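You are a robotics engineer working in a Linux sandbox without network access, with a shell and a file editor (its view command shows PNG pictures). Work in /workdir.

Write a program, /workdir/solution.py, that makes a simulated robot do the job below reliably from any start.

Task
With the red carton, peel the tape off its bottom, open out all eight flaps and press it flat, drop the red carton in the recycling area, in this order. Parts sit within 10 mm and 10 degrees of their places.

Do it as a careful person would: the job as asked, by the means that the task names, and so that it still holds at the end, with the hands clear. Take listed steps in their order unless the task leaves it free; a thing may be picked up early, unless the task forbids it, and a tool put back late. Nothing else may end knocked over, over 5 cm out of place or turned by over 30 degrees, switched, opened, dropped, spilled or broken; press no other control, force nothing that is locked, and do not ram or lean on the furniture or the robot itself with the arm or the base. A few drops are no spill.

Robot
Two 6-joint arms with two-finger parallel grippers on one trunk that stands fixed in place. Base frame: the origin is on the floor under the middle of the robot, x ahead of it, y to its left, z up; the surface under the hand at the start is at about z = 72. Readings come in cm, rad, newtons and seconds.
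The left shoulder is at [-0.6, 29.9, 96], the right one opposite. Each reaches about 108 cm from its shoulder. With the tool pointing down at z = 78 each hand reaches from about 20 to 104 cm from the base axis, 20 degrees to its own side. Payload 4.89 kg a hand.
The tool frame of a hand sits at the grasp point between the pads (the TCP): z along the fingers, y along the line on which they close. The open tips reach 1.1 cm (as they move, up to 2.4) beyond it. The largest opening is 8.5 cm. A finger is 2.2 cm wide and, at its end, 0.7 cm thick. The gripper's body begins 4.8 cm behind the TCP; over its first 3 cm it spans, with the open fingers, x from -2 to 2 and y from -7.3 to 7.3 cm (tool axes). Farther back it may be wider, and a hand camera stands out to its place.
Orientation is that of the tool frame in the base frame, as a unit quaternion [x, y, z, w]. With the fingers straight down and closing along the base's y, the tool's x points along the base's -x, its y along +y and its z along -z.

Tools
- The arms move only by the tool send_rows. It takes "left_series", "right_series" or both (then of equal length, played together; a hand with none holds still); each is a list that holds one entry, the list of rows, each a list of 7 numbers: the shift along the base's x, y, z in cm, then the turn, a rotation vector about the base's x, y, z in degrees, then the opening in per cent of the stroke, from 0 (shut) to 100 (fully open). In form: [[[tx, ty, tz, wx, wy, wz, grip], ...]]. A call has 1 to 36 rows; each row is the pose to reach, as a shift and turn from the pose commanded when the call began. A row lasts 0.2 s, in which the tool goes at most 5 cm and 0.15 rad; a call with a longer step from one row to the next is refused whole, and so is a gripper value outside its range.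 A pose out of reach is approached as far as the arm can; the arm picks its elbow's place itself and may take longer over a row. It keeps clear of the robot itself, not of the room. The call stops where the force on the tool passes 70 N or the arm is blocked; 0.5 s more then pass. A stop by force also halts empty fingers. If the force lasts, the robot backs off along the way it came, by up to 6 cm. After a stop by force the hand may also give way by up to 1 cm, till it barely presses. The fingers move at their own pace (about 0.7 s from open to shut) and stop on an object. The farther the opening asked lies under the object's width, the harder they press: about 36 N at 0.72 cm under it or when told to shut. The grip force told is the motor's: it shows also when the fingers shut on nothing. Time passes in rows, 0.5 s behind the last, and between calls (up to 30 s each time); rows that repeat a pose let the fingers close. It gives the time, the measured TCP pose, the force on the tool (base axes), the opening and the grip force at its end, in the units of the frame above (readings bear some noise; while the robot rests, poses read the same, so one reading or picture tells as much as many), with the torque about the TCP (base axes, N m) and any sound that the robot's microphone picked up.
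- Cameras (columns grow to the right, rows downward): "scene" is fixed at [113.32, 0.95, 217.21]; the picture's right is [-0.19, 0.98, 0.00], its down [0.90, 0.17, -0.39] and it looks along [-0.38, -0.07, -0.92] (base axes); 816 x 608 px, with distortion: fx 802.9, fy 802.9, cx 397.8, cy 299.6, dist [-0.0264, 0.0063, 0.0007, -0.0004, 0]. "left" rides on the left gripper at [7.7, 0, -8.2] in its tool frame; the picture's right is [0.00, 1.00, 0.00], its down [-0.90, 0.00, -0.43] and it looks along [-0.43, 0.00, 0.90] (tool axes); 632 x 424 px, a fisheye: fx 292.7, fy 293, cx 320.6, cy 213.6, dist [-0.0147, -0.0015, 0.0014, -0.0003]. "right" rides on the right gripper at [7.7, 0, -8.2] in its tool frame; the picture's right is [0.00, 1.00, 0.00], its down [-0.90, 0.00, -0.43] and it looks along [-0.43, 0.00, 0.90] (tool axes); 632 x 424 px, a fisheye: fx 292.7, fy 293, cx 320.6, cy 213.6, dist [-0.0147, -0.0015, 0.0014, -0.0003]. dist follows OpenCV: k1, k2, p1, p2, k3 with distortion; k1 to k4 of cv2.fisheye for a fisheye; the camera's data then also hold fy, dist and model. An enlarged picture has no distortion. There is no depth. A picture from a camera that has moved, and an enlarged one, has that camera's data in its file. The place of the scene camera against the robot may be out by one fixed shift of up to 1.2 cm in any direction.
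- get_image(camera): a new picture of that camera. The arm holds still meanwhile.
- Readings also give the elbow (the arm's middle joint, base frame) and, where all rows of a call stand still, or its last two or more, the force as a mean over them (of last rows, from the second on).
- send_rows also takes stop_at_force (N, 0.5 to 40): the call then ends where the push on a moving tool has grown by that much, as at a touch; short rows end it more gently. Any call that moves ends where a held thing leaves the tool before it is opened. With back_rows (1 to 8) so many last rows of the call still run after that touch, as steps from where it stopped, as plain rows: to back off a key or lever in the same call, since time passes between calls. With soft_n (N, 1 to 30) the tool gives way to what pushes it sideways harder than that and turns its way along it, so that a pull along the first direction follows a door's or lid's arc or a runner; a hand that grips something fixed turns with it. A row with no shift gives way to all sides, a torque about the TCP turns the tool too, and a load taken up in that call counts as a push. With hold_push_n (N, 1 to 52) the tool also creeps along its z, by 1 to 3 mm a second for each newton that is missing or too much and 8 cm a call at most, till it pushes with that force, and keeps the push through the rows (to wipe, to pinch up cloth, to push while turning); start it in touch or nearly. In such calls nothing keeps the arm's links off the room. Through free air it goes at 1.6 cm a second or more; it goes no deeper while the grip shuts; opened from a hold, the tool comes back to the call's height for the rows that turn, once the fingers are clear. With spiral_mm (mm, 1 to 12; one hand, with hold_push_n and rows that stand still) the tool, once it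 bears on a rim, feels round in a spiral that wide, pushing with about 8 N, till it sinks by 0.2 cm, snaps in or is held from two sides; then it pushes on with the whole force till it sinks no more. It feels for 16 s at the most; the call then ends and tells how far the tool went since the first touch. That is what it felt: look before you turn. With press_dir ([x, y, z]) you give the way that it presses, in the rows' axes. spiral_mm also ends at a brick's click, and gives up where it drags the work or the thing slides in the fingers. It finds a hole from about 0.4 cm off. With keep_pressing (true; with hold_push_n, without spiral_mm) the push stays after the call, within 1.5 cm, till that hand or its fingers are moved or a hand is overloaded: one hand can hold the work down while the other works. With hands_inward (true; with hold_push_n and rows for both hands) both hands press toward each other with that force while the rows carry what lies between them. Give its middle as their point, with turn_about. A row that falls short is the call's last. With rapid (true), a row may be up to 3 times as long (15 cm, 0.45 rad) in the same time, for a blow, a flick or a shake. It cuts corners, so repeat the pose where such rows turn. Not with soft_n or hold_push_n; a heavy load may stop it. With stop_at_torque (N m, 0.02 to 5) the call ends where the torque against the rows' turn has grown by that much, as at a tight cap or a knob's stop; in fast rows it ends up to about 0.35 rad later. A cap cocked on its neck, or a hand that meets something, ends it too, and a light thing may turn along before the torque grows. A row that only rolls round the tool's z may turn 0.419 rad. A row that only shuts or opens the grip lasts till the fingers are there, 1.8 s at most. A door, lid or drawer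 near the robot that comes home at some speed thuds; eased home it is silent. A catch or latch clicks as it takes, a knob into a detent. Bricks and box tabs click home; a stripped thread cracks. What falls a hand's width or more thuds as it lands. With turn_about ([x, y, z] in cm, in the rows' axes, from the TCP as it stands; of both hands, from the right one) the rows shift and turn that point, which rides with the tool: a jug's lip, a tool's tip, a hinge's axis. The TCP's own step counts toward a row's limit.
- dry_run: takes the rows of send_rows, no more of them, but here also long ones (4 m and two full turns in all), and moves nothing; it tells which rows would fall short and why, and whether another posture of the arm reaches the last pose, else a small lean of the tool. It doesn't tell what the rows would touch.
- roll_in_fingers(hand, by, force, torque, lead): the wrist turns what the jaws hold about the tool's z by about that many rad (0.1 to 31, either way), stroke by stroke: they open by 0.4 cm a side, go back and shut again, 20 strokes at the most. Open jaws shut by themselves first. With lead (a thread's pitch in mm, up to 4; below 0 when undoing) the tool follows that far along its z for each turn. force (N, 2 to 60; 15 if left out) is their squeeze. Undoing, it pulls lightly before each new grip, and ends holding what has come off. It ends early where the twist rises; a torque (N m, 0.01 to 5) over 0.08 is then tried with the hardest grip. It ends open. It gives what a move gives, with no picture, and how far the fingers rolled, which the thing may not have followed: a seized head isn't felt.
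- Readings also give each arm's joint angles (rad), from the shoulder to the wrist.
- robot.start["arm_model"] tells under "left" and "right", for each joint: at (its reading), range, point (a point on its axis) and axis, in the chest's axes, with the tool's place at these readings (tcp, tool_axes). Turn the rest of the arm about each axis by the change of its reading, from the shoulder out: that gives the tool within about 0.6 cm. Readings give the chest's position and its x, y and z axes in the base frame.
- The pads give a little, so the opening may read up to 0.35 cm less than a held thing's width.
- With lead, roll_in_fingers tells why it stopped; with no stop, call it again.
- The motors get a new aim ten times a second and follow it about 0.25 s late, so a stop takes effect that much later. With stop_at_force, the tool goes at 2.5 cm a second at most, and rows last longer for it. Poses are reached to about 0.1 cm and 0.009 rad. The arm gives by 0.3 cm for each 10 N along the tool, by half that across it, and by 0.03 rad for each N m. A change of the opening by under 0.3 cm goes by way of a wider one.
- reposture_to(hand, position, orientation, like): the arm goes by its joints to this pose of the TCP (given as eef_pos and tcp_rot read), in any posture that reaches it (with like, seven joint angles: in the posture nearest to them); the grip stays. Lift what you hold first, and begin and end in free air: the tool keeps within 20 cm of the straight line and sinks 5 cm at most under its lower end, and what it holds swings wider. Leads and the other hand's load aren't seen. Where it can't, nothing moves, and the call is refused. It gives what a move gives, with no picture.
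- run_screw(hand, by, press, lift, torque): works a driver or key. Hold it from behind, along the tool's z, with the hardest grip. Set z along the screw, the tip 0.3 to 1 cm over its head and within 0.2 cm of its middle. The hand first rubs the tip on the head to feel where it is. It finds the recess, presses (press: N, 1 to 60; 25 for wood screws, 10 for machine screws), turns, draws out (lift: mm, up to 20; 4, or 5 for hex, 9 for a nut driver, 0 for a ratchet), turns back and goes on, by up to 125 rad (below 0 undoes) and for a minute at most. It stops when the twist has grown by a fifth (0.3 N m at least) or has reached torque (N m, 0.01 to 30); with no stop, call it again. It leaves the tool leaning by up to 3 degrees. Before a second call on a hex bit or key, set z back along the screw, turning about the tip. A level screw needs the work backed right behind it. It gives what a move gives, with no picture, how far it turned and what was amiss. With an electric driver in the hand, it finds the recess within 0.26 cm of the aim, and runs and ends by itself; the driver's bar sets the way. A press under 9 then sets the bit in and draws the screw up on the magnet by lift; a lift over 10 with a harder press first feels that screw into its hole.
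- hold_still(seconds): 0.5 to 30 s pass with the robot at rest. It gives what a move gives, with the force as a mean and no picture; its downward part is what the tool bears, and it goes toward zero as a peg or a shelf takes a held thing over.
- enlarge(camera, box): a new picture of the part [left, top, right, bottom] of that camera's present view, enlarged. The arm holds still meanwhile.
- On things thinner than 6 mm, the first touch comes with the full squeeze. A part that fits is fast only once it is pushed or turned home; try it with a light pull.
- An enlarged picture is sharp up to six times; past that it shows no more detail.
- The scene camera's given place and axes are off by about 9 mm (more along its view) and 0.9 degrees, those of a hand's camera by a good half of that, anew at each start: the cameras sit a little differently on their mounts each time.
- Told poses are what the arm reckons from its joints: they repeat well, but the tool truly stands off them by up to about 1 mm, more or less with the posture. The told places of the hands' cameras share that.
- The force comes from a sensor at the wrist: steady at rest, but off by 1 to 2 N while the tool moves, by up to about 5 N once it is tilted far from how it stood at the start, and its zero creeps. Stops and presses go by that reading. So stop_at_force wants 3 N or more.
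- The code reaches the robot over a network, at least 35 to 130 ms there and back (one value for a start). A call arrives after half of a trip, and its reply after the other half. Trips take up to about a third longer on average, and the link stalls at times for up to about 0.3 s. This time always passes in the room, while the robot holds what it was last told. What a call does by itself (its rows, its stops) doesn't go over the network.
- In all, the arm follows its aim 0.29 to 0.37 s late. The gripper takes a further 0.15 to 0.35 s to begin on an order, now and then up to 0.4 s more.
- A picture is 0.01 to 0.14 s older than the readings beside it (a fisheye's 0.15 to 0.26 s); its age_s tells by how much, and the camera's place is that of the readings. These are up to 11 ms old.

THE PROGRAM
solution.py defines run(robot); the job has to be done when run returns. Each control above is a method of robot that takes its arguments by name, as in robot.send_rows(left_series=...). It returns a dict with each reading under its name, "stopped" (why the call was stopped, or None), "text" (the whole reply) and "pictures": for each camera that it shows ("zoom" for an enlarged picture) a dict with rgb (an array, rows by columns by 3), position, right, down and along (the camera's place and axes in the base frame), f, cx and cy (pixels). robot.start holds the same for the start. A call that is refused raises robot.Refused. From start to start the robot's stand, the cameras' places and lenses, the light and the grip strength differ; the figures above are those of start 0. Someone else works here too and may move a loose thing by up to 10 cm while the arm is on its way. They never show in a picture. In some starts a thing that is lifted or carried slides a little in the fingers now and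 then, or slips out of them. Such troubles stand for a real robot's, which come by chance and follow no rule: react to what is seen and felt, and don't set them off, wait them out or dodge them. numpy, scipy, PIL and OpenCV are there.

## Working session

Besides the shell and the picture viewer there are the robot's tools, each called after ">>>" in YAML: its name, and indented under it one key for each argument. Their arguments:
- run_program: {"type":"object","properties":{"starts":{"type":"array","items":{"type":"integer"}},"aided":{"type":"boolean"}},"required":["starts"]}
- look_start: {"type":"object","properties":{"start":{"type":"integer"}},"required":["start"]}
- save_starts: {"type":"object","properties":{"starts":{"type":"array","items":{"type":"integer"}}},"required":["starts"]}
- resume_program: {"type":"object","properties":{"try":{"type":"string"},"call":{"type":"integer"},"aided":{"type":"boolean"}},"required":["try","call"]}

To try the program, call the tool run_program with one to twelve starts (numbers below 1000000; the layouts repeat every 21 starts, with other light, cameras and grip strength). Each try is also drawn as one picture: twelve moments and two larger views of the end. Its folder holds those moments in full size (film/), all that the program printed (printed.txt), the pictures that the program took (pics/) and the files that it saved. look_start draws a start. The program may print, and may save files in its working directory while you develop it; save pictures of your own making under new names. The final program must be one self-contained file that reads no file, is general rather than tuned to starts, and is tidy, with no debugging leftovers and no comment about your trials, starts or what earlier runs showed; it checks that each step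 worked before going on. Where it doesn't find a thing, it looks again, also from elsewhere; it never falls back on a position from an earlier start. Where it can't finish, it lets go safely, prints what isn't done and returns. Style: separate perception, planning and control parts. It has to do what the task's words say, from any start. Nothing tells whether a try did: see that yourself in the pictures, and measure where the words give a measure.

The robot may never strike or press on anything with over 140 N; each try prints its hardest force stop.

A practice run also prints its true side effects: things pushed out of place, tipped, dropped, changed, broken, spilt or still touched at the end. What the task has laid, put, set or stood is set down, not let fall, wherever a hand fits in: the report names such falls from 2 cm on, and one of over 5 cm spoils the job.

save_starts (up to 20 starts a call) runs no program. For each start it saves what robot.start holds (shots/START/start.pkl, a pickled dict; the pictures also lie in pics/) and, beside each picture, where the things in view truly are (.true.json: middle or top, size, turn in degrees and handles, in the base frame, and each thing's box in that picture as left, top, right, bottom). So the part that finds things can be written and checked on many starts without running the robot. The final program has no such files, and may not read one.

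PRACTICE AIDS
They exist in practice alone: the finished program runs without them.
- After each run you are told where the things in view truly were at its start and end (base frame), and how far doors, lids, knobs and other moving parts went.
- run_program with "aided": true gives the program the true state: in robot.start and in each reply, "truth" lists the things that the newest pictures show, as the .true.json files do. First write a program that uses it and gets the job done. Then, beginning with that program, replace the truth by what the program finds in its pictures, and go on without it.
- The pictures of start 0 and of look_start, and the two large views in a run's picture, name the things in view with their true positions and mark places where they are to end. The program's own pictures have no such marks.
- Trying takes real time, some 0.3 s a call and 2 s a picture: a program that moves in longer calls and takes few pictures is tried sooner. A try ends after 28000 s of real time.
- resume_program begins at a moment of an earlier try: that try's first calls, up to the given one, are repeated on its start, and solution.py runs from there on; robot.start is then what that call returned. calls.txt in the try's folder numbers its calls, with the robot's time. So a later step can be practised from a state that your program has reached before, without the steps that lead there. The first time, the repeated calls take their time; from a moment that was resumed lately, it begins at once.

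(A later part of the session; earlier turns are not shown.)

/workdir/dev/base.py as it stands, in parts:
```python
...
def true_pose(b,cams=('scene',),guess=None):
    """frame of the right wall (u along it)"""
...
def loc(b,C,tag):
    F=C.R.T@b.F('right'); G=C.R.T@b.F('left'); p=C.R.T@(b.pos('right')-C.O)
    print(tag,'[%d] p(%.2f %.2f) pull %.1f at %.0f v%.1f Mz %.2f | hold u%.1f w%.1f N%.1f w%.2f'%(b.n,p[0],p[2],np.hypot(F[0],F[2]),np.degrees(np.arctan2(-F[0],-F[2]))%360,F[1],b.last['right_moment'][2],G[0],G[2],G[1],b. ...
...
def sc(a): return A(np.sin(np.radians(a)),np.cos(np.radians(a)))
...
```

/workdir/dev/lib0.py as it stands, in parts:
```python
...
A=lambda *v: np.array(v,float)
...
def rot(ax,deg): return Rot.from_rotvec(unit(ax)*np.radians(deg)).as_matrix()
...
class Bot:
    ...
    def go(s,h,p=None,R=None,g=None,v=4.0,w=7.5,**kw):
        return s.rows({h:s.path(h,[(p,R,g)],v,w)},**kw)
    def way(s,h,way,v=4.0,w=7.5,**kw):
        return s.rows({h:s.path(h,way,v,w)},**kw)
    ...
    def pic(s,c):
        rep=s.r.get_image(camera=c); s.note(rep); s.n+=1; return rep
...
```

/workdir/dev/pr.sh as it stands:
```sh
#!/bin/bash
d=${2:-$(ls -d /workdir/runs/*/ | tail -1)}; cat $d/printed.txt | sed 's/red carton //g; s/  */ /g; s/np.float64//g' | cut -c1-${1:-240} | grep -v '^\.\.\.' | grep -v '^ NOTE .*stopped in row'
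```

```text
...................................................................................................................................................................................................................................................................................................................................................................................................................................................................................................................................................................................................................................................................................................................................................................................................................................................................................................................................................................................................................................................................................................................................................................................................................................................................................................................................................................................................................................................................................................................................................................................................................................................................................................................................................................................................................................................................................................................................................................................................................................................................................................................................................................................................................................................................................................................................................................................................................................................................................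................................................................................................................

start 5: the program ran to its end; ended at 264 s after 182 calls; force stops 0; side effects: none; picture: runs/021_start5/film.png
truly, at the start (base frame, cm): red carton middle [64.0, -21.0, 80.8], turned -87.0 degrees; recycling area top [93.5, 12.0, 72.0], turned -90.0 degrees; red carton top front flap middle [60.2, -21.2, 91.9], turned to -53.3 degrees (shut 90.0, open 0.0); red carton top right flap middle [77.5, -26.3, 92.4], turned to 51.2 degrees (shut 90.0, open 0.0); green-marked carton top front flap middle [93.2, -44.0, 95.6], turned to -1.0 degrees (shut 90.0, open 0.0); red carton top left flap middle [76.9, -12.9, 93.7], turned to 27.4 degrees (shut 90.0, open 0.0); red carton side panel middle [77.7, -30.0, 80.8], turned to -0.0 degrees (shut 0.0, open 88.0); red carton far side panel middle [76.8, -10.8, 80.8], turned to 0.0 degrees (shut 0.0, open 88.0); foil-lined carton top front flap middle [93.3, -60.5, 90.6], turned to -35.0 degrees (shut 90.0, open 0.0); red carton top back flap middle [92.7, -19.7, 93.3], turned to -28.7 degrees (shut 90.0, open 0.0); green-marked carton middle [93.3, -44.0, 82.2], turned -94.0 degrees
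truly, at the end (base frame, cm): red carton middle [108.1, 12.1, 72.7], turned 1.0 degrees; recycling area top [93.5, 12.0, 72.0], turned -90.0 degrees
truly, parts that move: red carton top front flap turns from 90 (shut) to 0 (open) degrees: -53.3 at the start, -54.5 to 0.2 on the way, -7.2 at the end; red carton top right flap turns from 90 (shut) to 0 (open) degrees: 51.2 at the start, -0 to 51.9 on the way, 0.8 at the end; green-marked carton top front flap turns from 90 (shut) to 0 (open) degrees: -1 at the start, -1 to -1 on the way, -1 at the end; red carton top left flap turns from 90 (shut) to 0 (open) degrees: 27.4 at the start, -90.6 to 27.4 on the way, 0 at the end; red carton side panel turns from 0 (shut) to 88 (open) degrees: -0 at the start, -0.6 to 88.5 on the way, 88.5 at the end; red carton far side panel turns from 0 (shut) to 88 (open) degrees: 0 at the start, -0.6 to 88.5 on the way, 88.5 at the end; foil-lined carton top front flap turns from 90 (shut) to 0 (open) degrees: -35 at the start, -35 to -35 on the way, -35 at the end; red carton top back flap turns from 90 (shut) to 0 (open) degrees: -28.7 at the start, -31 to -0 on the way, 0 at the end
......................................................................................................................................................................................................................................................................................................................................................................................................................................................................................................................................................................................................................................................................................................................................................................................................................................................................................................................................................................................................................................................................................................................................................................................................................................................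.............................................................................................................................................................................................................................................................................................................................................................................................................................................................................................................................................................................................................................................................................................................................................................................................................................................................................................................................................................................................................................................................................................................................................................................................................................................................................................................................................

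start 6: the program ran to its end; ended at 240 s after 182 calls; force stops 15, the hardest at 105 N; side effects: none; picture: runs/021_start6/film.png
truly, at the start (base frame, cm): red carton middle [59.0, -21.0, 80.8], turned -87.0 degrees; recycling area top [88.5, 12.0, 72.0], turned -90.0 degrees; red carton top front flap middle [55.2, -21.2, 91.9], turned to -53.3 degrees (shut 90.0, open 0.0); red carton top right flap middle [72.5, -26.3, 92.4], turned to 51.2 degrees (shut 90.0, open 0.0); red carton top left flap middle [71.9, -12.9, 93.7], turned to 27.4 degrees (shut 90.0, open 0.0); red carton side panel middle [72.7, -30.0, 80.8], turned to -0.0 degrees (shut 0.0, open 88.0); green-marked carton top front flap middle [88.3, -43.9, 95.6], turned to -1.0 degrees (shut 90.0, open 0.0); red carton top back flap middle [87.8, -19.6, 93.3], turned to -28.7 degrees (shut 90.0, open 0.0); red carton bottom front flap middle [63.8, -20.8, 72.5], turned to 89.9 degrees (shut 90.0, open 0.0); red carton far side panel middle [71.8, -10.7, 80.8], turned to 0.0 degrees (shut 0.0, open 88.0); red carton bottom right flap middle [72.5, -25.2, 72.2], turned to 90.2 degrees (shut 90.0, open 0.0); green-marked carton middle [88.3, -43.9, 82.2], turned -93.0 degrees; red carton end panel middle [85.5, -19.7, 80.7], turned to 0.0 degrees (shut 0.0, open 88.0); red carton tape length middle [72.2, -20.4, 72.0], turned to 0.4 degrees (shut 0.0, open 165.0); foil-lined carton top front flap middle [88.4, -60.5, 90.6], turned to -35.0 degrees (shut 90.0, open 0.0)
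truly, at the end (base frame, cm): red carton middle [100.3, -6.0, 81.8], turned -121.0 degrees; red carton tape middle [77.6, 14.6, 81.8], turned 112.0 degrees; red carton tape length middle [78.2, 13.3, 81.8], turned to 142.6 degrees (shut 0.0, open 165.0); red carton tape length middle [79.0, 9.4, 81.8], turned to -41.2 degrees (shut 0.0, open 165.0)
truly, parts that move: red carton top front flap turns from 90 (shut) to 0 (open) degrees: -53.3 at the start, -55.8 to -49.3 on the way, -49.3 at the end; red carton top right flap turns from 90 (shut) to 0 (open) degrees: 51.2 at the start, 39.9 to 51.8 on the way, 39.9 at the end; red carton top left flap turns from 90 (shut) to 0 (open) degrees: 27.4 at the start, -90.8 to 27.4 on the way, 25.1 at the end; red carton side panel turns from 0 (shut) to 88 (open) degrees: -0 at the start, -0 to -0 on the way, -0 at the end; green-marked carton top front flap turns from 90 (shut) to 0 (open) degrees: -1 at the start, -1 to -1 on the way, -1 at the end; red carton top back flap turns from 90 (shut) to 0 (open) degrees: -28.7 at the start, -54.5 to -21.2 on the way, -54.5 at the end; red carton bottom front flap turns from 90 (shut) to 0 (open) degrees: 89.9 at the start, 89.7 to 119.2 on the way, 102.6 at the end; red carton far side panel turns from 0 (shut) to 88 (open) degrees: 0 at the start, 0 to 0 on the way, -0 at the end
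................................................................................................................................................................................................................................................................................................................................................................................................................................................................................................................................................................................................................................................................................................................................................................................................................................................................................................................................................................................................................................................................................................................................................................................................................................................................................................................................................................................................................................................................................................................................................................................................................................................................................................................................................................................................................................................................................................................................................................................................................................................................................................................................................................................................................................................................................................................................................................................................................................................................................................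...................................................................................................

start 7: the program ran to its end; ended at 250 s after 182 calls; force stops 1, the hardest at 79 N; side effects: none; picture: runs/021_start7/film.png
truly, at the start (base frame, cm): red carton middle [54.0, -11.0, 80.8], turned -87.0 degrees; recycling area top [83.5, 22.0, 72.0], turned -90.0 degrees; red carton top right flap middle [67.5, -16.3, 92.4], turned to 51.2 degrees (shut 90.0, open 0.0); red carton top left flap middle [66.9, -2.9, 93.7], turned to 27.4 degrees (shut 90.0, open 0.0); green-marked carton top front flap middle [83.2, -33.9, 95.6], turned to -1.0 degrees (shut 90.0, open 0.0); red carton top front flap middle [50.2, -11.2, 91.9], turned to -53.3 degrees (shut 90.0, open 0.0); red carton side panel middle [67.7, -20.0, 80.8], turned to -0.0 degrees (shut 0.0, open 88.0); red carton top back flap middle [82.8, -9.7, 93.3], turned to -28.7 degrees (shut 90.0, open 0.0); red carton far side panel middle [66.8, -0.7, 80.8], turned to 0.0 degrees (shut 0.0, open 88.0); foil-lined carton top front flap middle [83.4, -50.5, 90.6], turned to -35.0 degrees (shut 90.0, open 0.0); green-marked carton middle [83.3, -34.0, 82.2], turned -94.0 degrees; green-marked carton top left flap middle [96.3, -27.1, 96.0], turned to 3.0 degrees (shut 90.0, open 0.0); green-marked carton top right flap middle [95.3, -42.4, 96.0], turned to 1.0 degrees (shut 90.0, open 0.0)
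truly, at the end (base frame, cm): red carton middle [72.6, -2.4, 72.7], turned 1.0 degrees; recycling area top [83.5, 22.0, 72.0], turned -90.0 degrees; red carton top left flap middle [49.8, 10.5, 72.7], turned to 3.0 degrees (shut 90.0, open 0.0); red carton far side panel middle [50.1, -2.9, 72.9], turned to 88.5 degrees (shut 0.0, open 88.0); red carton end panel middle [46.4, -3.1, 72.4], turned to -88.5 degrees (shut 0.0, open 88.0); green-marked carton top front flap middle [83.2, -33.9, 95.6], turned to -1.0 degrees (shut 90.0, open 0.0); red carton tape length middle [55.4, -67.1, 74.4], turned to 6.7 degrees (shut 0.0, open 165.0); foil-lined carton top front flap middle [83.4, -50.5, 90.6], turned to -35.0 degrees (shut 90.0, open 0.0); red carton tape length middle [57.9, -67.2, 74.4], turned to 96.3 degrees (shut 0.0, open 165.0); red carton tape length middle [52.9, -70.1, 74.4], turned to 18.1 degrees (shut 0.0, open 165.0); red carton top front flap middle [72.4, 9.8, 75.4], turned to -34.4 degrees (shut 90.0, open 0.0); red carton top right flap middle [68.7, 10.9, 72.1], turned to 0.0 degrees (shut 90.0, open 0.0)
truly, parts that move: red carton top right flap turns from 90 (shut) to 0 (open) degrees: 51.2 at the start, -1.5 to 52.1 on the way, 0 at the end; red carton top left flap turns from 90 (shut) to 0 (open) degrees: 27.4 at the start, -89.7 to 66.3 on the way, 3 at the end; green-marked carton top front flap turns from 90 (shut) to 0 (open) degrees: -1 at the start, -1 to -1 on the way, -1 at the end; red carton top front flap turns from 90 (shut) to 0 (open) degrees: -53.3 at the start, -56.4 to 0.2 on the way, -34.4 at the end; red carton side panel turns from 0 (shut) to 88 (open) degrees: -0 at the start, -0.4 to 88.5 on the way, 88.5 at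 the end; red carton top back flap turns from 90 (shut) to 0 (open) degrees: -28.7 at the start, -62.6 to -28.7 on the way, -55.2 at the end; red carton far side panel turns from 0 (shut) to 88 (open) degrees: 0 at the start, -0.4 to 88.5 on the way, 88.5 at the end; foil-lined carton top front flap turns from 90 (shut) to 0 (open) degrees: -35 at the start, -35 to -35 on the way, -35 at the end
.................................................................................................................................................................................................................................................................................................................................................................................................................................................................................................................................................................................................................................................................................................................................................................................................................................................................................................................................................................................................................................................................................................................................................................................................................................................................................................................................................................................................................................................................................................................................................................................................................................................................................................................................................................................................................................................................................................................................................................................................................................................................................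..................................................................................................................................................................................................................................................................................................................................................................................................................................................................................................................

start 8: the program ran to its end; ended at 249 s after 182 calls; force stops 9, the hardest at 124 N; side effects: none; picture: runs/021_start8/film.png
truly, at the start (base frame, cm): red carton middle [64.0, -21.0, 80.8], turned -87.0 degrees; recycling area top [93.5, 12.0, 72.0], turned -90.0 degrees; red carton top front flap middle [60.2, -21.2, 91.9], turned to -53.3 degrees (shut 90.0, open 0.0); red carton top right flap middle [77.5, -26.3, 92.4], turned to 51.2 degrees (shut 90.0, open 0.0); red carton top left flap middle [76.9, -12.9, 93.7], turned to 27.4 degrees (shut 90.0, open 0.0); red carton side panel middle [77.7, -30.0, 80.8], turned to -0.0 degrees (shut 0.0, open 88.0); red carton bottom front flap middle [68.8, -20.8, 72.5], turned to 89.9 degrees (shut 90.0, open 0.0); red carton far side panel middle [76.8, -10.8, 80.8], turned to 0.0 degrees (shut 0.0, open 88.0); green-marked carton top front flap middle [93.2, -44.0, 95.6], turned to -1.0 degrees (shut 90.0, open 0.0); red carton top back flap middle [92.7, -19.7, 93.3], turned to -28.7 degrees (shut 90.0, open 0.0)
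truly, at the end (base frame, cm): red carton middle [105.1, -11.8, 81.8], turned 124.0 degrees; recycling area top [93.5, 12.0, 72.0], turned -90.0 degrees; red carton end panel middle [90.3, 10.2, 81.8], turned to 0.7 degrees (shut 0.0, open 88.0); red carton bottom back flap middle [86.7, 2.1, 81.7], turned to 98.7 degrees (shut 90.0, open 0.0); red carton top back flap middle [98.6, 19.4, 81.8], turned to -39.2 degrees (shut 90.0, open 0.0); red carton side panel middle [97.7, -0.7, 72.1], turned to -0.7 degrees (shut 0.0, open 88.0); red carton bottom right flap middle [86.5, -8.1, 72.6], turned to 5.8 degrees (shut 90.0, open 0.0); red carton bottom left flap middle [90.6, -5.7, 86.7], turned to 89.9 degrees (shut 90.0, open 0.0); red carton far side panel middle [97.8, -0.9, 91.4], turned to -0.7 degrees (shut 0.0, open 88.0); red carton top right flap middle [108.7, 6.7, 73.2], turned to 13.0 degrees (shut 90.0, open 0.0); red carton bottom front flap middle [96.9, -11.8, 81.8], turned to 108.4 degrees (shut 90.0, open 0.0); red carton top left flap middle [108.5, 6.3, 89.3], turned to 27.2 degrees (shut 90.0, open 0.0); red carton top front flap middle [115.9, -4.5, 81.8], turned to 0.5 degrees (shut 90.0, open 0.0)
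truly, parts that move: red carton top front flap turns from 90 (shut) to 0 (open) degrees: -53.3 at the start, -54.7 to 1 on the way, 0.5 at the end; red carton top right flap turns from 90 (shut) to 0 (open) degrees: 51.2 at the start, 13 to 51.6 on the way, 13 at the end; red carton top left flap turns from 90 (shut) to 0 (open) degrees: 27.4 at the start, -91.8 to 27.5 on the way, 27.2 at the end; red carton side panel turns from 0 (shut) to 88 (open) degrees: -0 at the start, -1 to 1 on the way, -0.7 at the end; red carton bottom front flap turns from 90 (shut) to 0 (open) degrees: 89.9 at the start, 89.7 to 112.5 on the way, 108.4 at the end; red carton far side panel turns from 0 (shut) to 88 (open) degrees: 0 at the start, -1.1 to 1 on the way, -0.7 at the end; green-marked carton top front flap turns from 90 (shut) to 0 (open) degrees: -1 at the start, -1 to -1 on the way, -1 at the end; red carton top back flap turns from 90 (shut) to 0 (open) degrees: -28.7 at the start, -39.2 to -28.7 on the way, -39.2 at the end
...............................................................................................................................................................................................................................................................................................................................................................................................................................................................................................................................................................................................................................................................................................................................................................................................................................................................................................................................................................................................................................................................................................................................................................................................................................................................................................................................................................................................................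....................................................................................................................................................................................................................................................................................................................................................................................................................................................................................................................................................................................................................................................................................................................................................................................................................................................................................................................................................................................................................................................................................................................................................................................

start 9: the program ran to its end; ended at 268 s after 183 calls; force stops 12, the hardest at 106 N; side effects: none; picture: runs/021_start9/film.png
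truly, at the start (base frame, cm): red carton middle [59.0, -21.0, 80.8], turned -87.0 degrees; recycling area top [88.5, 12.0, 72.0], turned -90.0 degrees; red carton top front flap middle [55.2, -21.2, 91.9], turned to -53.3 degrees (shut 90.0, open 0.0); red carton top right flap middle [72.5, -26.3, 92.4], turned to 51.2 degrees (shut 90.0, open 0.0); red carton top left flap middle [71.9, -12.9, 93.7], turned to 27.4 degrees (shut 90.0, open 0.0); red carton side panel middle [72.7, -30.0, 80.8], turned to -0.0 degrees (shut 0.0, open 88.0)
truly, at the end (base frame, cm): red carton middle [105.6, -16.0, 80.8], turned 62.0 degrees; recycling area top [88.5, 12.0, 72.0], turned -90.0 degrees
truly, parts that move: red carton top front flap turns from 90 (shut) to 0 (open) degrees: -53.3 at the start, -73.5 to -31.8 on the way, -31.8 at the end; red carton top right flap turns from 90 (shut) to 0 (open) degrees: 51.2 at the start, 21.9 to 82.9 on the way, 82.8 at the end; red carton top left flap turns from 90 (shut) to 0 (open) degrees: 27.4 at the start, -90.1 to 170 on the way, 155.4 at the end; red carton side panel turns from 0 (shut) to 88 (open) degrees: -0 at the start, -0 to -0 on the way, -0 at the end; red carton far side panel turns from 0 (shut) to 88 (open) degrees: 0 at the start, 0 to 0 on the way, 0 at the end; red carton top back flap turns from 90 (shut) to 0 (open) degrees: -28.7 at the start, -170 to -22.8 on the way, -170 at the end; red carton end panel turns from 0 (shut) to 88 (open) degrees: 0 at the start, 0 to 0 on the way, 0 at the end; red carton bottom left flap turns from 90 (shut) to 0 (open) degrees: 90.2 at the start, 87.7 to 91.2 on the way, 90.3 at the end
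................................................................................................................................................................................................................................................................................................................................................................................................................................................................................................................................................................................................................................................................................................................................................................................................................................................................................................................................................................................................................................................................................................................................................................................................................................................................................................................................................................................................................................................................................................................................................................................................................................................................................................................................................................................................................................................................................................................................................................................................................................................................................................................................................................................................................................................................................................................................................................................................................................................................................................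...................................................................................................
```

```bash
cd /workdir; for s in 2 3 4 6 7 8 9; do echo "== $s"; dev/pr.sh 400 runs/021_start$s | grep -v ' c\[' | sed 's/L p\[[^R]*R p/R p/' | head -15 | cut -c1-150 | grep -v 'flap held\|hang t\|turned t'; done
```

```text
== 2
 pose [ 63.51 -11.59 81. ] u [ 1. 0.05 -0. ] w [ 0.04 -0.74 0.67] mid [ 77.1 -17.44 86.86] psi 93.1
 pose [ 72.9 -36.66 80.71] u [-0.74 0.67 0.01] w [0.49 0.53 0.69] mid [ 67.43 -23.05 86.88] psi -132.8
[9] tipped t=21.5 R p[ 78.85 -10.6 97.18] F[ 0. -1.6 5.1] M[0.08 0.08 0.02] w0.29 gf15
 pose [ 76.79 -32.6 81.99] u [-0.74 0.68 0. ] w [ 0.68 0.74 -0.01] mid [ 72.99 -17.15 81.95] psi -132.6
 pose [ 76.93 -32.47 81.8 ] u [-0.74 0.68 -0. ] w [0.68 0.74 0. ] mid [ 73.13 -17.03 81.75] psi -132.6
[16] press t=38.9 R p[ 44.83 -39.95 115.08] F[ 0.6 0.1 -0.3] M[-0.02 0.08 0.01] w8.53 gf0
 pose [ 76.88 -32.42 81.8 ] u [-0.74 0.68 -0. ] w [0.68 0.74 0. ] mid [ 73.07 -16.98 81.75] psi -132.6
[20] wall t=45.5 R p[59.4 -7.6 81.99] F[-1. -0.3 1.7] M[ 0.16 -0.06 0.08] w3.80 gf0
[22] under t=48.0 R p[57.44 -9.73 82.01] F[-1.2 -0.1 1.4] M[ 0.12 -0.08 0.08] w3.80 gf0
[24] pinch t=51.3 R p[59.1 -8.82 81.94] F[0.1 1.8 1.3] M[ 0.25 -0.07 0.16] w0.05 gf3
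tab up [26] p(29.02 3.63) pull 1.6 at 278 v1.0 Mz 0.13 | hold u8.0 w-0.4 N47.9 w0.05
STOPPED stopped in row 7 (right hand): the held thing left the tool; the commanded pose is now the measured one
== 3
 pose [ 58.99 -21.02 72. ] u [1. 0.05 0. ] w [0. 0. 1.] mid [ 72.22 -20.36 80.8 ] psi -180.0
 pose [ 58.41 -11.97 80.83] u [ 1. 0.05 -0. ] w [ 0.04 -0.73 0.69] mid [ 71.99 -17.68 86.82] psi 93.1
 pose [ 68.45 -36.63 80.73] u [-0.75 0.66 0. ] w [0.47 0.54 0.69] mid [ 62.61 -23.16 86.85] psi -131.0
[9] tipped t=21.0 R p[ 73.72 -10.36 97.17] F[-1.6 0.2 5.9] M[-0.05 -0.03 0.01] w0.29 gf30
 pose [ 72.03 -32.39 82.18] u [-0.75 0.66 -0. ] w [ 0.66 0.75 -0.02] mid [ 67.9 -17.03 81.95] psi -131.3
 pose [ 72.26 -32.28 81.8 ] u [-0.75 0.66 -0. ] w [0.66 0.75 0. ] mid [ 68.13 -16.92 81.75] psi -131.3
[16] press t=38.5 R p[ 44.88 -39.95 115.07] F[-0.6 0.5 -0.4] M[-0.08 -0.1 -0.01] w8.52 gf0
 pose [ 72.21 -32.24 81.8 ] u [-0.75 0.66 -0. ] w [0.66 0.75 0. ] mid [ 68.07 -16.88 81.75] psi -131.3
[20] wall t=45.8 R p[54.33 -7.71 81.98] F[-1. -1.9 0.5] M[ 0.22 -0.07 0.22] w3.79 gf0
[22] under t=48.3 R p[52.32 -9.88 81.93] F[-0.9 -1.5 0. ] M[ 0.19 -0.09 0.2 ] w3.79 gf0
[24] pinch t=51.5 R p[53.94 -9.05 81.94] F[ 0. -1.3 0. ] M[ 0.2 -0.07 0.24] w0.04 gf26
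tab up [26] p(29.02 3.63) pull 3.7 at 345 v-0.7 Mz 0.04 | hold u9.3 w-0.6 N46.7 w0.04
== 4
 pose [ 53.99 -11.02 72. ] u [1. 0.05 0. ] w [0. 0. 1.] mid [ 67.22 -10.36 80.8 ] psi -180.0
 pose [53.56 -3.46 80.34] u [1. 0.05 0. ] w [ 0.03 -0.67 0.74] mid [67.06 -8.76 86.88] psi 92.6
 pose [ 66.79 -26.33 80.78] u [-0.85 0.52 -0. ] w [0.37 0.61 0.7 ] mid [ 58.77 -14.01 86.84] psi -121.2
[9] tipped t=20.9 R p[67.58 0.39 97.18] F[-0.5 -0.6 7. ] M[ 0.01 0.1 -0.01] w0.29 gf21
 pose [ 69.75 -21.48 82.07] u [-0.85 0.52 0. ] w [ 0.52 0.85 -0.02] mid [63.04 -7.06 81.95] psi -121.5
 pose [ 69.84 -21.44 81.8 ] u [-0.85 0.52 -0. ] w [0.52 0.85 0. ] mid [63.13 -7.02 81.75] psi -121.5
[16] press t=37.6 R p[ 44.86 -39.95 115.07] F[ 0.3 0. -0.1] M[ 0.01 0.04 -0.02] w8.52 gf0
 pose [ 69.78 -21.4 81.8 ] u [-0.85 0.52 -0. ] w [0.52 0.85 0. ] mid [63.07 -6.98 81.75] psi -121.5
[20] wall t=44.6 R p[47.89 -0.38 81.95] F[ 0.8 0.9 -0.1] M[-0.11 0.13 -0.07] w3.79 gf0
[22] under t=46.8 R p[46.4 -2.84 81.91] F[1.1 0.9 0.1] M[-0.11 0.18 -0.11] w3.79 gf0
[24] pinch t=49.9 R p[47.87 -1.67 81.96] F[ 2.6 2.3 -0.2] M[-0.06 0.03 0.01] w0.05 gf6
tab up [26] p(28.95 3.72) pull 4.2 at 160 v0.1 Mz -0.05 | hold u11.7 w1.6 N49.3 w0.05
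== 6
 pose [ 58.99 -21.02 72. ] u [1. 0.05 0. ] w [0. 0. 1.] mid [ 72.22 -20.36 80.8 ] psi -180.0
 pose [ 58.53 -12.31 80.62] u [1. 0.05 0.01] w [ 0.03 -0.71 0.7 ] mid [ 72.03 -17.94 86.87] psi 92.4
 pose [ 68.53 -36.73 80.82] u [-0.75 0.66 -0.01] w [0.47 0.54 0.69] mid [ 62.74 -23.2 86.85] psi -131.0
[9] tipped t=20.2 R p[ 73.68 -10.4 97.11] F[-0.2 -1.2 4.7] M[0.03 0.06 0.01] w0.28 gf36
 pose [ 72.09 -32.44 82.07] u [-0.75 0.66 0. ] w [ 0.66 0.75 -0.02] mid [ 67.95 -17.08 81.95] psi -131.3
 pose [ 72.16 -32.46 81.8 ] u [-0.76 0.66 -0. ] w [0.66 0.76 0. ] mid [ 67.93 -17.12 81.75] psi -131.0
[16] press t=37.3 R p[ 44.87 -39.98 115.07] F[-0.2 -0.5 0.4] M[ 0.07 -0.04 0. ] w8.49 gf0
 pose [ 72.11 -32.41 81.8 ] u [-0.76 0.66 -0. ] w [0.66 0.76 0. ] mid [ 67.87 -17.08 81.75] psi -131.0
[20] wall t=44.4 R p[54.03 -7.98 81.98] F[ 1.3 0.4 -0.6] M[-0.07 0.13 -0.1 ] w3.88 gf0
[22] under t=46.8 R p[ 52.05 -10.17 81.98] F[ 1.5 0.8 -0.2] M[-0.1 0.17 -0.14] w3.88 gf0
[24] pinch t=49.9 R p[53.69 -9.24 81.91] F[0.4 3. 0.2] M[ 0.05 0.17 -0.08] w0.03 gf7
tab up [26] p(29.04 3.63) pull 3.3 at 325 v-0.2 Mz -0.09 | hold u9.7 w0.1 N46.5 w0.03
== 7
 pose [ 53.99 -11.02 72. ] u [1. 0.05 0. ] w [0. 0. 1.] mid [ 67.22 -10.36 80.8 ] psi -180.0
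 pose [53.59 -2.07 80.95] u [1. 0.04 0. ] w [ 0.03 -0.72 0.69] mid [67.09 -7.83 87.07] psi 92.4
 pose [ 66.68 -26.46 80.95] u [-0.85 0.53 0. ] w [0.38 0.61 0.69] mid [ 58.78 -14.08 87.06] psi -121.9
[9] tipped t=21.0 R p[67.54 0.43 96.92] F[-1. -0.9 0.8] M[0.18 0.12 0.01] w0.29 gf34
 pose [ 69.62 -21.5 81.8 ] u [-0.85 0.53 0. ] w [0.53 0.85 0. ] mid [63.03 -7.02 81.85] psi -121.9
 pose [ 69.74 -21.44 81.8 ] u [-0.85 0.52 -0. ] w [0.52 0.85 0. ] mid [63.03 -7.02 81.75] psi -121.5
[16] press t=37.0 R p[ 44.84 -39.97 115.1 ] F[-0.1 0. 0.6] M[ 0. -0.02 0. ] w8.47 gf0
 pose [ 69.68 -21.4 81.8 ] u [-0.85 0.52 -0. ] w [0.52 0.85 0. ] mid [62.97 -6.98 81.75] psi -121.5
[20] wall t=43.3 R p[47.85 -0.42 82. ] F[-0.3 -1.4 0.2] M[0.2 0.03 0.13] w3.85 gf0
[22] under t=45.7 R p[46.36 -2.88 81.97] F[-0.5 -1. 0.3] M[0.16 0. 0.14] w3.85 gf0
[24] pinch t=48.8 R p[47.78 -1.56 82.02] F[0. 4.7 0.4] M[ 0.19 -0.03 0.29] w0.04 gf31
tab up [26] p(29.03 3.69) pull 1.8 at 321 v1.6 Mz 0.11 | hold u3.9 w2.2 N46.9 w0.04
== 8
 pose [ 63.99 -21.02 72. ] u [1. 0.05 0. ] w [0. 0. 1.] mid [ 77.22 -20.36 80.8 ] psi -180.0
 pose [ 63.45 -12.11 80.6 ] u [ 1. 0.05 -0.01] w [ 0.04 -0.72 0.69] mid [ 77.04 -17.83 86.57] psi 93.2
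 pose [ 72.85 -36.76 80.52] u [-0.73 0.68 -0. ] w [0.49 0.53 0.69] mid [ 67.46 -23.08 86.58] psi -132.8
[9] tipped t=20.9 R p[ 78.93 -10.56 97.34] F[-2.1 0.1 8.3] M[ 0.04 -0.07 0.01] w0.28 gf19
 pose [ 76.67 -32.61 82.36] u [-0.74 0.68 -0. ] w [ 0.68 0.74 -0.03] mid [ 72.87 -17.16 82.05] psi -132.6
 pose [ 76.93 -32.47 81.8 ] u [-0.74 0.68 -0. ] w [0.68 0.74 0. ] mid [ 73.13 -17.03 81.75] psi -132.6
[16] press t=38.4 R p[ 44.87 -39.92 115.06] F[-0.1 0.4 -0.4] M[-0.04 -0.02 0. ] w8.47 gf0
 pose [ 76.88 -32.42 81.8 ] u [-0.74 0.68 -0. ] w [0.68 0.74 0. ] mid [ 73.07 -16.98 81.75] psi -132.6
[20] wall t=45.0 R p[59.42 -7.54 82. ] F[-0.4 -0.2 -0.1] M[ 0.01 -0.06 0. ] w3.88 gf0
[22] under t=47.6 R p[57.49 -9.72 82.02] F[ 0.3 -0.6 0. ] M[ 0.09 0.04 -0.04] w3.88 gf0
STOPPED stopped in row 11 (right hand): the held thing left the tool; the commanded pose is now the measured one
[24] pinch t=50.5 R p[59.2 -8.9 81.94] F[1.3 0.3 1.3] M[ 0.14 -0.04 0.07] w0.05 gf16
== 9
 pose [ 58.99 -21.02 72. ] u [1. 0.05 0. ] w [0. 0. 1.] mid [ 72.22 -20.36 80.8 ] psi -180.0
 pose [ 58.51 -11.59 81.1 ] u [ 1. 0.05 -0. ] w [ 0.04 -0.74 0.67] mid [ 72.1 -17.44 86.96] psi 93.1
 pose [ 68.31 -36.64 80.86] u [-0.75 0.66 0. ] w [0.48 0.54 0.69] mid [ 62.6 -23.11 86.98] psi -131.6
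[9] tipped t=20.9 R p[ 73.71 -10.45 97.07] F[-0.8 -0.5 2.7] M[-0.03 0.09 0.01] w0.27 gf28
 pose [ 72.12 -32.41 81.89] u [-0.75 0.66 0. ] w [ 0.66 0.75 -0.01] mid [ 67.99 -17.05 81.85] psi -131.3
 pose [ 72.16 -32.38 81.8 ] u [-0.75 0.66 -0. ] w [0.66 0.75 0. ] mid [ 68.03 -17.02 81.75] psi -131.3
[16] press t=38.6 R p[ 44.86 -39.92 115.06] F[0. 0. 0.1] M[ 0.01 0.01 -0.02] w8.50 gf0
 pose [ 72.11 -32.34 81.8 ] u [-0.75 0.66 -0. ] w [0.66 0.75 0. ] mid [ 67.97 -16.98 81.75] psi -131.3
[20] wall t=45.3 R p[54.22 -7.93 82. ] F[ 0.1 1. -2.2] M[-0.26 -0.02 -0.06] w3.78 gf0
[22] under t=47.9 R p[ 52.27 -10.04 82.04] F[ 0.5 1. -2.4] M[-0.26 0.03 -0.09] w3.78 gf0
[24] pinch t=51.2 R p[53.83 -9.21 81.98] F[-1.9 0.9 -1.9] M[-0.2 -0.03 -0.07] w0.04 gf6
tab up [26] p(29.02 3.59) pull 3.7 at 310 v-0.8 Mz -0.26 | hold u8.9 w0.9 N46.9 w0.04
```

```bash
cd /workdir; for s in 2 3 4 5 6 7 8 9; do echo "== $s"; dev/pr.sh 400 runs/021_start$s | grep  'pinch\|^tab up\|^a1=\|^s=\|STOPPED\|\] down' | sed 's/L p\[[^R]*R p/R p/; s/| hold.* w/w/; s/(right hand)//; s/; the commanded.*//; s/ Mz [-0-9.]*//; s/\[[0-9]*\] //; s/p([^)]*) //' | head -19 | cut -c1-70 | tr '\n' '|'; echo; done
```

```text
== 2
pinch t=51.3 R p[59.1 -8.82 81.94] F[0.1 1.8 1.3] M[ 0.25 -0.07 0.16] |tab up pull 1.6 at 278 v1.0 w0.05|STOPPED stopped in row 7 : the held thing left the tool|a1=40 pull 3.0 at 313 v0.8 w0.00|STOPPED stopped in row 3 : the held thing left the tool|a1=80 pull 1.8 at 342 v1.0 w0.00|a1=120 pull 1.7 at 336 v0.4 w0.00|a1=155 pull 1.6 at 342 v0.9 w0.00|a1=190 pull 1.7 at 341 v0.9 w0.00|s=3.00 pull 1.7 at 333 v-0.1 w0.00|s=6.00 pull 1.3 at 345 v0.4 w0.00|s=9.00 pull 1.4 at 352 v0.0 w0.00|s=12.00 pull 1.6 at 339 v0.1 w0.00|s=15.00 pull 1.4 at 346 v0.5 w0.00|s=18.00 pull 1.7 at 341 v0.5 w0.00|s=21.00 pull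 1.4 at 334 v0.5 w0.00|s=24.00 pull 1.7 at 353 v-0.2 w0.00|s=27.00 pull 1.7 at 330 v0.3 w0.00|s=30.00 pull 1.9 at 347 v0.2 w0.00|
== 3
pinch t=51.5 R p[53.94 -9.05 81.94] F[ 0. -1.3 0. ] M[ 0.2 -0.07 0.24]|tab up pull 3.7 at 345 v-0.7 w0.04|a1=40 pull 13.1 at 106 v-0.7 w0.04|a1=80 pull 9.4 at 178 v-0.4 w0.04|a1=120 pull 3.3 at 286 v-1.0 w0.04|a1=155 pull 0.2 at 311 v-0.2 w0.04|a1=190 pull 0.9 at 291 v-0.2 w0.04|s=3.00 pull 12.0 at 217 v-0.8 w0.04|s=6.00 pull 13.5 at 206 v-0.5 w0.04|s=9.00 pull 14.8 at 199 v-0.9 w0.04|s=12.00 pull 15.3 at 198 v-0.8 w0.04|s=15.00 pull 14.9 at 201 v-0.8 w0.04|s=18.00 pull 15.3 at 199 v-0.5 w0.04|s=21.00 pull 4.6 at 195 v-0.5 w0.04|s=24.00 pull 14.7 at 198 v-0.7 w0.04|s=27.00 pull 0.4 at 297 v-0.5 w0.04|s=30.00 pull 0.6 at 302 v-0.4 w0.04|STOPPED stopped in row 7 : the force on the tool changed by as much as|down t=89.5 R p[ 48.97 -91.95 74.63] F[-0.9 0.3 1.4] M[-0.01 -0.15 -0.|
== 4
pinch t=49.9 R p[47.87 -1.67 81.96] F[ 2.6 2.3 -0.2] M[-0.06 0.03 0.01|tab up pull 4.2 at 160 v0.1 w0.05|a1=40 pull 14.3 at 121 v0.1 w0.05|a1=80 pull 13.8 at 180 v-0.1 w0.24|a1=120 pull 13.8 at 223 v2.6 w0.43|a1=155 pull 13.1 at 267 v2.7 w0.53|a1=190 pull 26.1 at 332 v4.6 w0.55|s=3.00 pull 14.0 at 208 v1.5 w0.19|s=6.00 pull 13.1 at 197 v0.5 w0.07|s=9.00 pull 16.1 at 199 v1.6 w0.19|s=12.00 pull 16.6 at 198 v1.3 w0.19|s=15.00 pull 16.9 at 196 v1.3 w0.19|s=18.00 pull 17.5 at 194 v1.0 w0.19|s=21.00 pull 5.1 at 187 v0.1 w0.05|s=24.00 pull 17.0 at 196 v0.6 w0.24|s=27.00 pull 1.1 at 174 v-0.2 w0.05|s=30.00 pull 0.6 at 180 v0.9 w0.05|STOPPED stopped in row 7 : the force on the tool changed by as much as|down t=86.8 R p[ 44.01 -92.01 74.62] F[0.3 0.9 0.4] M[-0.09 -0.03 -0.0|
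== 5
pinch t=51.3 R p[59.22 -8.92 81.95] F[ 2.9 1.5 -0.5] M[-0.07 -0.07 0.0|tab up pull 2.4 at 130 v-1.8 w0.03|a1=40 pull 14.4 at 117 v-0.9 w0.03|a1=80 pull 10.3 at 177 v-1.1 w0.09|a1=120 pull 2.2 at 202 v-0.2 w0.03|a1=155 pull 4.5 at 142 v0.1 w0.03|a1=190 pull 4.2 at 176 v0.1 w0.03|s=3.00 pull 12.9 at 203 v0.5 w0.09|s=6.00 pull 14.6 at 196 v-0.6 w0.09|s=9.00 pull 16.1 at 190 v-0.4 w0.09|s=12.00 pull 16.3 at 190 v-0.3 w0.09|s=15.00 pull 16.0 at 190 v-0.8 w0.09|s=18.00 pull 16.1 at 190 v-0.6 w0.09|s=21.00 pull 6.4 at 176 v-0.9 w0.03|s=24.00 pull 15.7 at 191 v-0.7 w0.09|s=27.00 pull 1.5 at 133 v-1.0 w0.03|s=30.00 pull 2.3 at 150 v-1.0 w0.03|STOPPED stopped in row 7 : the force on the tool changed by as much as|down t=90.6 R p[ 54.01 -92.01 74.59] F[ 1.2 -0.5 1.2] M[0.04 0.03 0.06|
== 6
pinch t=49.9 R p[53.69 -9.24 81.91] F[0.4 3. 0.2] M[ 0.05 0.17 -0.08] |tab up pull 3.3 at 325 v-0.2 w0.03|STOPPED stopped in row 6 : the held thing left the tool|a1=40 pull 5.5 at 333 v1.6 w0.09|a1=80 pull 12.1 at 160 v-0.2 w0.15|STOPPED stopped in row 5 : the held thing left the tool|a1=120 pull 1.8 at 84 v0.4 w0.00|a1=155 pull 1.0 at 47 v-0.0 w0.00|a1=190 pull 1.7 at 34 v-0.1 w0.00|s=3.00 pull 1.2 at 51 v0.6 w0.00|s=6.00 pull 1.3 at 59 v0.3 w0.00|s=9.00 pull 1.8 at 47 v0.1 w0.00|s=12.00 pull 1.3 at 50 v0.3 w0.00|s=15.00 pull 1.0 at 58 v0.8 w0.00|s=18.00 pull 1.2 at 46 v0.4 w0.00|s=21.00 pull 1.3 at 70 v-0.0 w0.00|s=24.00 pull 1.0 at 58 v0.5 w0.00|s=27.00 pull 1.8 at 57 v0.3 w0.00|s=30.00 pull 1.6 at 59 v0.3 w0.00|
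== 7
pinch t=48.8 R p[47.78 -1.56 82.02] F[0. 4.7 0.4] M[ 0.19 -0.03 0.29] |tab up pull 1.8 at 321 v1.6 w0.04|a1=40 pull 13.6 at 117 v2.5 w0.04|a1=80 pull 11.5 at 196 v1.7 w0.04|a1=120 pull 2.7 at 275 v1.6 w0.04|a1=155 pull 0.7 at 137 v2.1 w0.04|a1=190 pull 0.8 at 121 v1.0 w0.04|s=3.00 pull 12.1 at 210 v1.2 w0.04|s=6.00 pull 14.1 at 198 v0.4 w0.04|s=9.00 pull 14.2 at 190 v0.7 w0.04|s=12.00 pull 15.1 at 193 v-0.1 w0.04|s=15.00 pull 15.1 at 194 v0.9 w0.04|s=18.00 pull 15.1 at 193 v0.2 w0.04|s=21.00 pull 5.2 at 179 v0.8 w0.04|s=24.00 pull 14.8 at 195 v0.4 w0.04|s=27.00 pull 1.6 at 107 v-0.0 w0.04|s=30.00 pull 1.4 at 117 v0.3 w0.04|STOPPED stopped in row 7 : the force on the tool changed by as much as|down t=87.2 R p[ 43.98 -91.93 74.67] F[ 1.3 -0.1 0.3] M[0.11 0.15 0.09|
== 8
STOPPED stopped in row 11 : the held thing left the tool|pinch t=50.5 R p[59.2 -8.9 81.94] F[1.3 0.3 1.3] M[ 0.14 -0.04 0.07] w|tab up pull 3.2 at 166 v1.5 w0.05|a1=40 pull 13.4 at 118 v1.0 w0.05|a1=80 pull 9.5 at 188 v1.1 w0.07|a1=120 pull 2.0 at 270 v0.9 w0.05|a1=155 pull 2.3 at 174 v2.7 w0.05|a1=190 pull 4.2 at 209 v2.0 w0.05|s=3.00 pull 12.6 at 217 v1.5 w0.07|s=6.00 pull 14.4 at 205 v2.8 w0.07|s=9.00 pull 15.2 at 199 v1.1 w0.07|s=12.00 pull 15.4 at 202 v1.6 w0.07|s=15.00 pull 14.9 at 201 v1.0 w0.07|s=18.00 pull 15.4 at 199 v1.1 w0.07|s=21.00 pull 5.6 at 206 v0.8 w0.05|s=24.00 pull 15.2 at 201 v1.2 w0.07|s=27.00 pull 1.5 at 270 v1.2 w0.05|s=30.00 pull 1.3 at 274 v1.0 w0.05|STOPPED stopped in row 7 : the force on the tool changed by as much as|
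== 9
pinch t=51.2 R p[53.83 -9.21 81.98] F[-1.9 0.9 -1.9] M[-0.2 -0.03 -0.0|tab up pull 3.7 at 310 v-0.8 w0.04|a1=40 pull 12.8 at 115 v-1.2 w0.04|a1=80 pull 14.7 at 179 v-0.8 w0.20|a1=120 pull 14.6 at 219 v-0.2 w0.43|a1=155 pull 14.5 at 250 v1.3 w0.55|STOPPED stopped in row 4 : the held thing left the tool|a1=190 pull 1.2 at 235 v0.4 w0.00|s=3.00 pull 1.9 at 221 v0.8 w0.00|s=6.00 pull 1.5 at 210 v0.7 w0.00|s=9.00 pull 2.1 at 219 v1.0 w0.00|s=12.00 pull 1.6 at 225 v0.4 w0.00|s=15.00 pull 1.7 at 231 v0.9 w0.00|s=18.00 pull 1.9 at 227 v0.5 w0.00|s=21.00 pull 1.8 at 231 v0.6 w0.00|s=24.00 pull 1.7 at 225 v0.9 w0.00|s=27.00 pull 1.7 at 218 v0.7 w0.00|s=30.00 pull 2.3 at 221 v0.5 w0.00|STOPPED stopped in row 8 : the force on the tool changed by as much as|
```

```bash
cd /workdir; sed -n 20,30p runs/021_start9/calls.txt; for s in 3 8; do echo "== $s"; dev/pr.sh 200 runs/021_start$s | grep -A22 '^CALL 5' | cut -c1-110; done; cd dev; cat > e6.py <<'E'
def segs(b,C,cams=('right','scene','left')):
    o={}
    for c in cams:
        r=b.pic(c)
        for t in r['truth'] or []:
            if t['name'].startswith('red carton tape'):
                c_=C.R.T@(A(*t['centre'])-C.O)
                if 'pivot' in t:
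                    p=C.R.T@(A(*t['pivot'])-C.O); o[(round(p[0],1),round(p[2],1))]='(%.1f,%.1f)>(%.1f,%.1f)@%d'%(p[0],p[2],*(2*c_-p)[[0,2]],t['now'])
                else: o[(0,0)]='root(%.1f,%.1f)%s'%(c_[0],c_[2],t.get('size'))
    print('     ',*[o[k] for k in sorted(o)][-5:])
def run(robot):
    b=Bot(robot); b.g['right']=0; b.g['left']=0
    C=true_pose(b,('scene','left','right'))
    h='right'; J0=C(26.7,0,4.5); p0,R0=b.p[h],b.R[h]; phi=70
    def hand(T,aT):
        Q=rot(Z,aT-phi); return C(T[0],0,T[1])+Q@(p0-J0),Q@R0,0
    segs(b,C)
    b.way(h,[hand((26.7,4.5),a) for a in np.linspace(phi,120,8)[1:]]); loc(b,C,'tab up'); segs(b,C)
    th=125
    for s in np.arange(0.5,5.1,0.5):
        r=b.go(h,*hand(A(26.7,4.5-s)+s*sc(th),th),v=0.3); loc(b,C,'s=%.1f'%s); segs(b,C)
    for a in (140,160,180,200,220):
        r=b.go(h,*hand(A(26.6,-0.1)+4.6*sc(a),a),v=0.5); loc(b,C,'a=%.1f'%a); segs(b,C)
    for s in (1,2,3,4,6,8):
        r=b.go(h,*hand(A(26.6-s,-0.1)+(4.6+s)*sc(220),220),v=0.6); loc(b,C,'s=%.1f'%s); segs(b,C)
    print('.'*2500)
E
cat lib0.py base.py base2.py e6.py > ../solution.py
```

```text
20 45.3 s send_rows
21 45.6 s get_image
22 47.9 s send_rows
23 48.0 s get_image
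24 51.2 s send_rows
25 51.3 s get_image
26 53.2 s send_rows
27 55.6 s send_rows
28 58.0 s send_rows
29 60.3 s send_rows
30 62.7 s send_rows
== 3
CALL 54
[55] press t=96.6 L p[ 63.8 -11.79 93.89] F[-3.2 -4.9 23.9] M[ 0.05 0.09 -0.06] w0.00 gf25 R p[ 50.07 -55.02 1
 bottom_back=90 bottom_front=90 bottom_left=84 bottom_right=84 end_panel=0 far_side_panel=-0 c[78.0, -25.9, 81
 pose [ 72.11 -32.44 81.8 ] u [-0.75 0.66 -0. ] w [0.66 0.75 0. ] mid [ 67.97 -17.08 81.75] psi -131.3
in [ 0.2 -1. -0.8]
 bback=90 bfront=90 bleft=84 bright=84 shear=0 tback=-30 tfront=-54 tleft=-18 tright=49
out [ 5.8 -2. -1.2]
 bback=90 bfront=90 bleft=74 bright=70 shear=0 tback=-30 tfront=-54 tleft=-18 tright=49
turn [ 6.7 -0.4 -4.3]
 bback=90 bfront=90 bleft=71 bright=70 shear=0 tback=-30 tfront=-54 tleft=-17 tright=49
up [-0.6 -0.6 -2.2]
 bback=90 bfront=91 bleft=20 bright=71 shear=1 tback=-29 tfront=-54 tleft=-15 tright=48
up [ 0.6 -1.3 -2.8]
 bback=90 bfront=91 bleft=-13 bright=71 shear=1 tback=-29 tfront=-54 tleft=-15 tright=48
mid [-1.1 -0.1 -1. ]
 bback=90 bfront=91 bleft=17 bright=71 shear=1 tback=-29 tfront=-54 tleft=-13 tright=48
down [-0. 0.2 -2.1]
 bback=90 bfront=91 bleft=17 bright=10 shear=1 tback=-29 tfront=-54 tleft=-10 tright=48
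 bback=90 bfront=91 bleft=18 bright=20 shear=1 tback=-29 tfront=-54 tleft=-8 tright=47
CALL 77
 bottom_back=90 bottom_front=91 bottom_left=18 bottom_right=20 end_panel=-1 far_side_panel=1 c[79.9, -24.2, 81
 pose [ 74.91 -31.51 81.8 ] u [-0.82 0.58 -0. ] w [0.58 0.82 0. ] mid [ 69.17 -16.68 81.75] psi -125.3
[ 0.7 -1.3 -0.2]
== 8
CALL 54
[55] press t=96.2 L p[ 68.98 -11.79 93.86] F[-1.6 -2.5 24.2] M[-0.07 0.19 0.02] w0.00 gf14 R p[ 50.01 -55.05 1
 bottom_back=90 bottom_front=90 bottom_left=84 bottom_right=84 end_panel=0 far_side_panel=-0 c[82.8, -26.2, 81
 pose [ 76.67 -32.65 81.8 ] u [-0.73 0.68 -0. ] w [0.68 0.73 0. ] mid [ 72.97 -17.18 81.75] psi -133.0
in [ 0.9 1.3 -0.7]
 bback=90 bfront=90 bleft=84 bright=84 shear=0 tback=-31 tfront=-53 tleft=-18 tright=48
out [ 3.5 1.5 -0.2]
 bback=90 bfront=90 bleft=78 bright=67 shear=0 tback=-31 tfront=-53 tleft=-18 tright=48
turn [ 0.5 1.6 -1.3]
 bback=90 bfront=90 bleft=81 bright=65 shear=0 tback=-31 tfront=-53 tleft=-18 tright=48
up [ 0.4 1.1 -0.9]
 bback=90 bfront=90 bleft=81 bright=65 shear=0 tback=-31 tfront=-53 tleft=-18 tright=48
up [ 0. 1.2 -1. ]
 bback=90 bfront=90 bleft=81 bright=65 shear=0 tback=-31 tfront=-53 tleft=-18 tright=48
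mid [-0.2 0.9 -0.9]
 bback=90 bfront=90 bleft=90 bright=65 shear=0 tback=-31 tfront=-53 tleft=-17 tright=48
down [-0.1 1.2 -0.4]
 bback=90 bfront=90 bleft=90 bright=3 shear=0 tback=-30 tfront=-54 tleft=-16 tright=48
 bback=90 bfront=90 bleft=90 bright=10 shear=0 tback=-30 tfront=-54 tleft=-16 tright=48
CALL 77
 bottom_back=90 bottom_front=90 bottom_left=90 bottom_right=10 end_panel=-0 far_side_panel=0 c[83.1, -25.9, 81
 pose [ 77.19 -32.49 81.8 ] u [-0.74 0.67 -0. ] w [0.67 0.74 0. ] mid [ 73.27 -17.08 81.75] psi -132.2
[ 2.4 0.3 -1.9]
```

>>> resume_program:
  try: "021_start9"
  call: 25
  aided: true

```text
start 9: the program ran to its end; ended at 95 s after 94 calls; force stops 0; side effects: red box left is still touched; picture: runs/022_start9/film.png
truly, at the start (base frame, cm): red carton middle [59.0, -21.0, 80.8], turned -87.0 degrees; recycling area top [88.5, 12.0, 72.0], turned -90.0 degrees; red carton top front flap middle [55.2, -21.2, 91.9], turned to -53.3 degrees (shut 90.0, open 0.0); red carton top right flap middle [72.5, -26.3, 92.4], turned to 51.2 degrees (shut 90.0, open 0.0); red carton top left flap middle [71.9, -12.9, 93.7], turned to 27.4 degrees (shut 90.0, open 0.0); red carton side panel middle [72.7, -30.0, 80.8], turned to -0.0 degrees (shut 0.0, open 88.0)
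truly, at the end (base frame, cm): red carton middle [78.1, -25.8, 81.8], turned -150.0 degrees; recycling area top [88.5, 12.0, 72.0], turned -90.0 degrees; red carton far side panel middle [68.0, -17.3, 91.4], turned to -0.0 degrees (shut 0.0, open 88.0); red carton tape length middle [65.2, -26.6, 81.8], turned to 0.0 degrees (shut 0.0, open 165.0); red carton tape length middle [62.3, -24.1, 81.8], turned to -0.0 degrees (shut 0.0, open 165.0); red carton tape length middle [68.1, -29.0, 81.8], turned to -0.0 degrees (shut 0.0, open 165.0); red carton bottom front flap middle [69.1, -29.1, 81.8], turned to 89.8 degrees (shut 90.0, open 0.0); red carton bottom left flap middle [62.4, -23.9, 86.7], turned to 89.7 degrees (shut 90.0, open 0.0); red carton bottom right flap middle [62.4, -23.9, 76.9], turned to 89.7 degrees (shut 90.0, open 0.0); red carton tape length middle [59.3, -21.6, 81.8], turned to 0.0 degrees (shut 0.0, open 165.0); red carton top left flap middle [76.4, -7.3, 93.0], turned to -19.3 degrees (shut 90.0, open 0.0); red carton tape length middle [71.1, -31.5, 81.8], turned to 0.0 degrees (shut 0.0, open 165.0); red carton end panel middle [57.8, -8.8, 81.8], turned to 0.0 degrees (shut 0.0, open 88.0); red carton tape length middle [56.4, -19.1, 81.8], turned to -0.0 degrees (shut 0.0, open 165.0); red carton top back flap middle [64.0, 2.3, 81.8], turned to -30.3 degrees (shut 90.0, open 0.0); red carton side panel middle [68.0, -17.3, 72.1], turned to -0.0 degrees (shut 0.0, open 88.0)
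truly, parts that move: red carton top front flap turns from 90 (shut) to 0 (open) degrees: -53.3 at the start, -55.4 to -53.3 on the way, -55.1 at the end; red carton top right flap turns from 90 (shut) to 0 (open) degrees: 51.2 at the start, 50.3 to 52 on the way, 50.3 at the end; red carton top left flap turns from 90 (shut) to 0 (open) degrees: 27.4 at the start, -90.1 to 27.4 on the way, -19.3 at the end; red carton side panel turns from 0 (shut) to 88 (open) degrees: -0 at the start, -0 to -0 on the way, -0 at the end; red carton far side panel turns from 0 (shut) to 88 (open) degrees: 0 at the start, 0 to 0 on the way, -0 at the end; red carton top back flap turns from 90 (shut) to 0 (open) degrees: -28.7 at the start, -30.9 to -28.7 on the way, -30.3 at the end; red carton end panel turns from 0 (shut) to 88 (open) degrees: 0 at the start, 0 to 0 on the way, 0 at the end; red carton bottom left flap turns from 90 (shut) to 0 (open) degrees: 90.2 at the start, 87.3 to 90.2 on the way, 89.7 at the end
.................................................................................................................................................................................................................................................................................................................................................................................................................................................................................................................................................................................................................................................................................................................................................................................................................................................................................................................................................................................................................................................................................................................................................................................................................................................................................................................................................................................................................................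..................................................................................................................................................................................................................................................................................................................................................................................................................................................................................................................................................................................................................................................................................................................................................................................................................................................................................................................................................................................................................................................................................................................................................................
```

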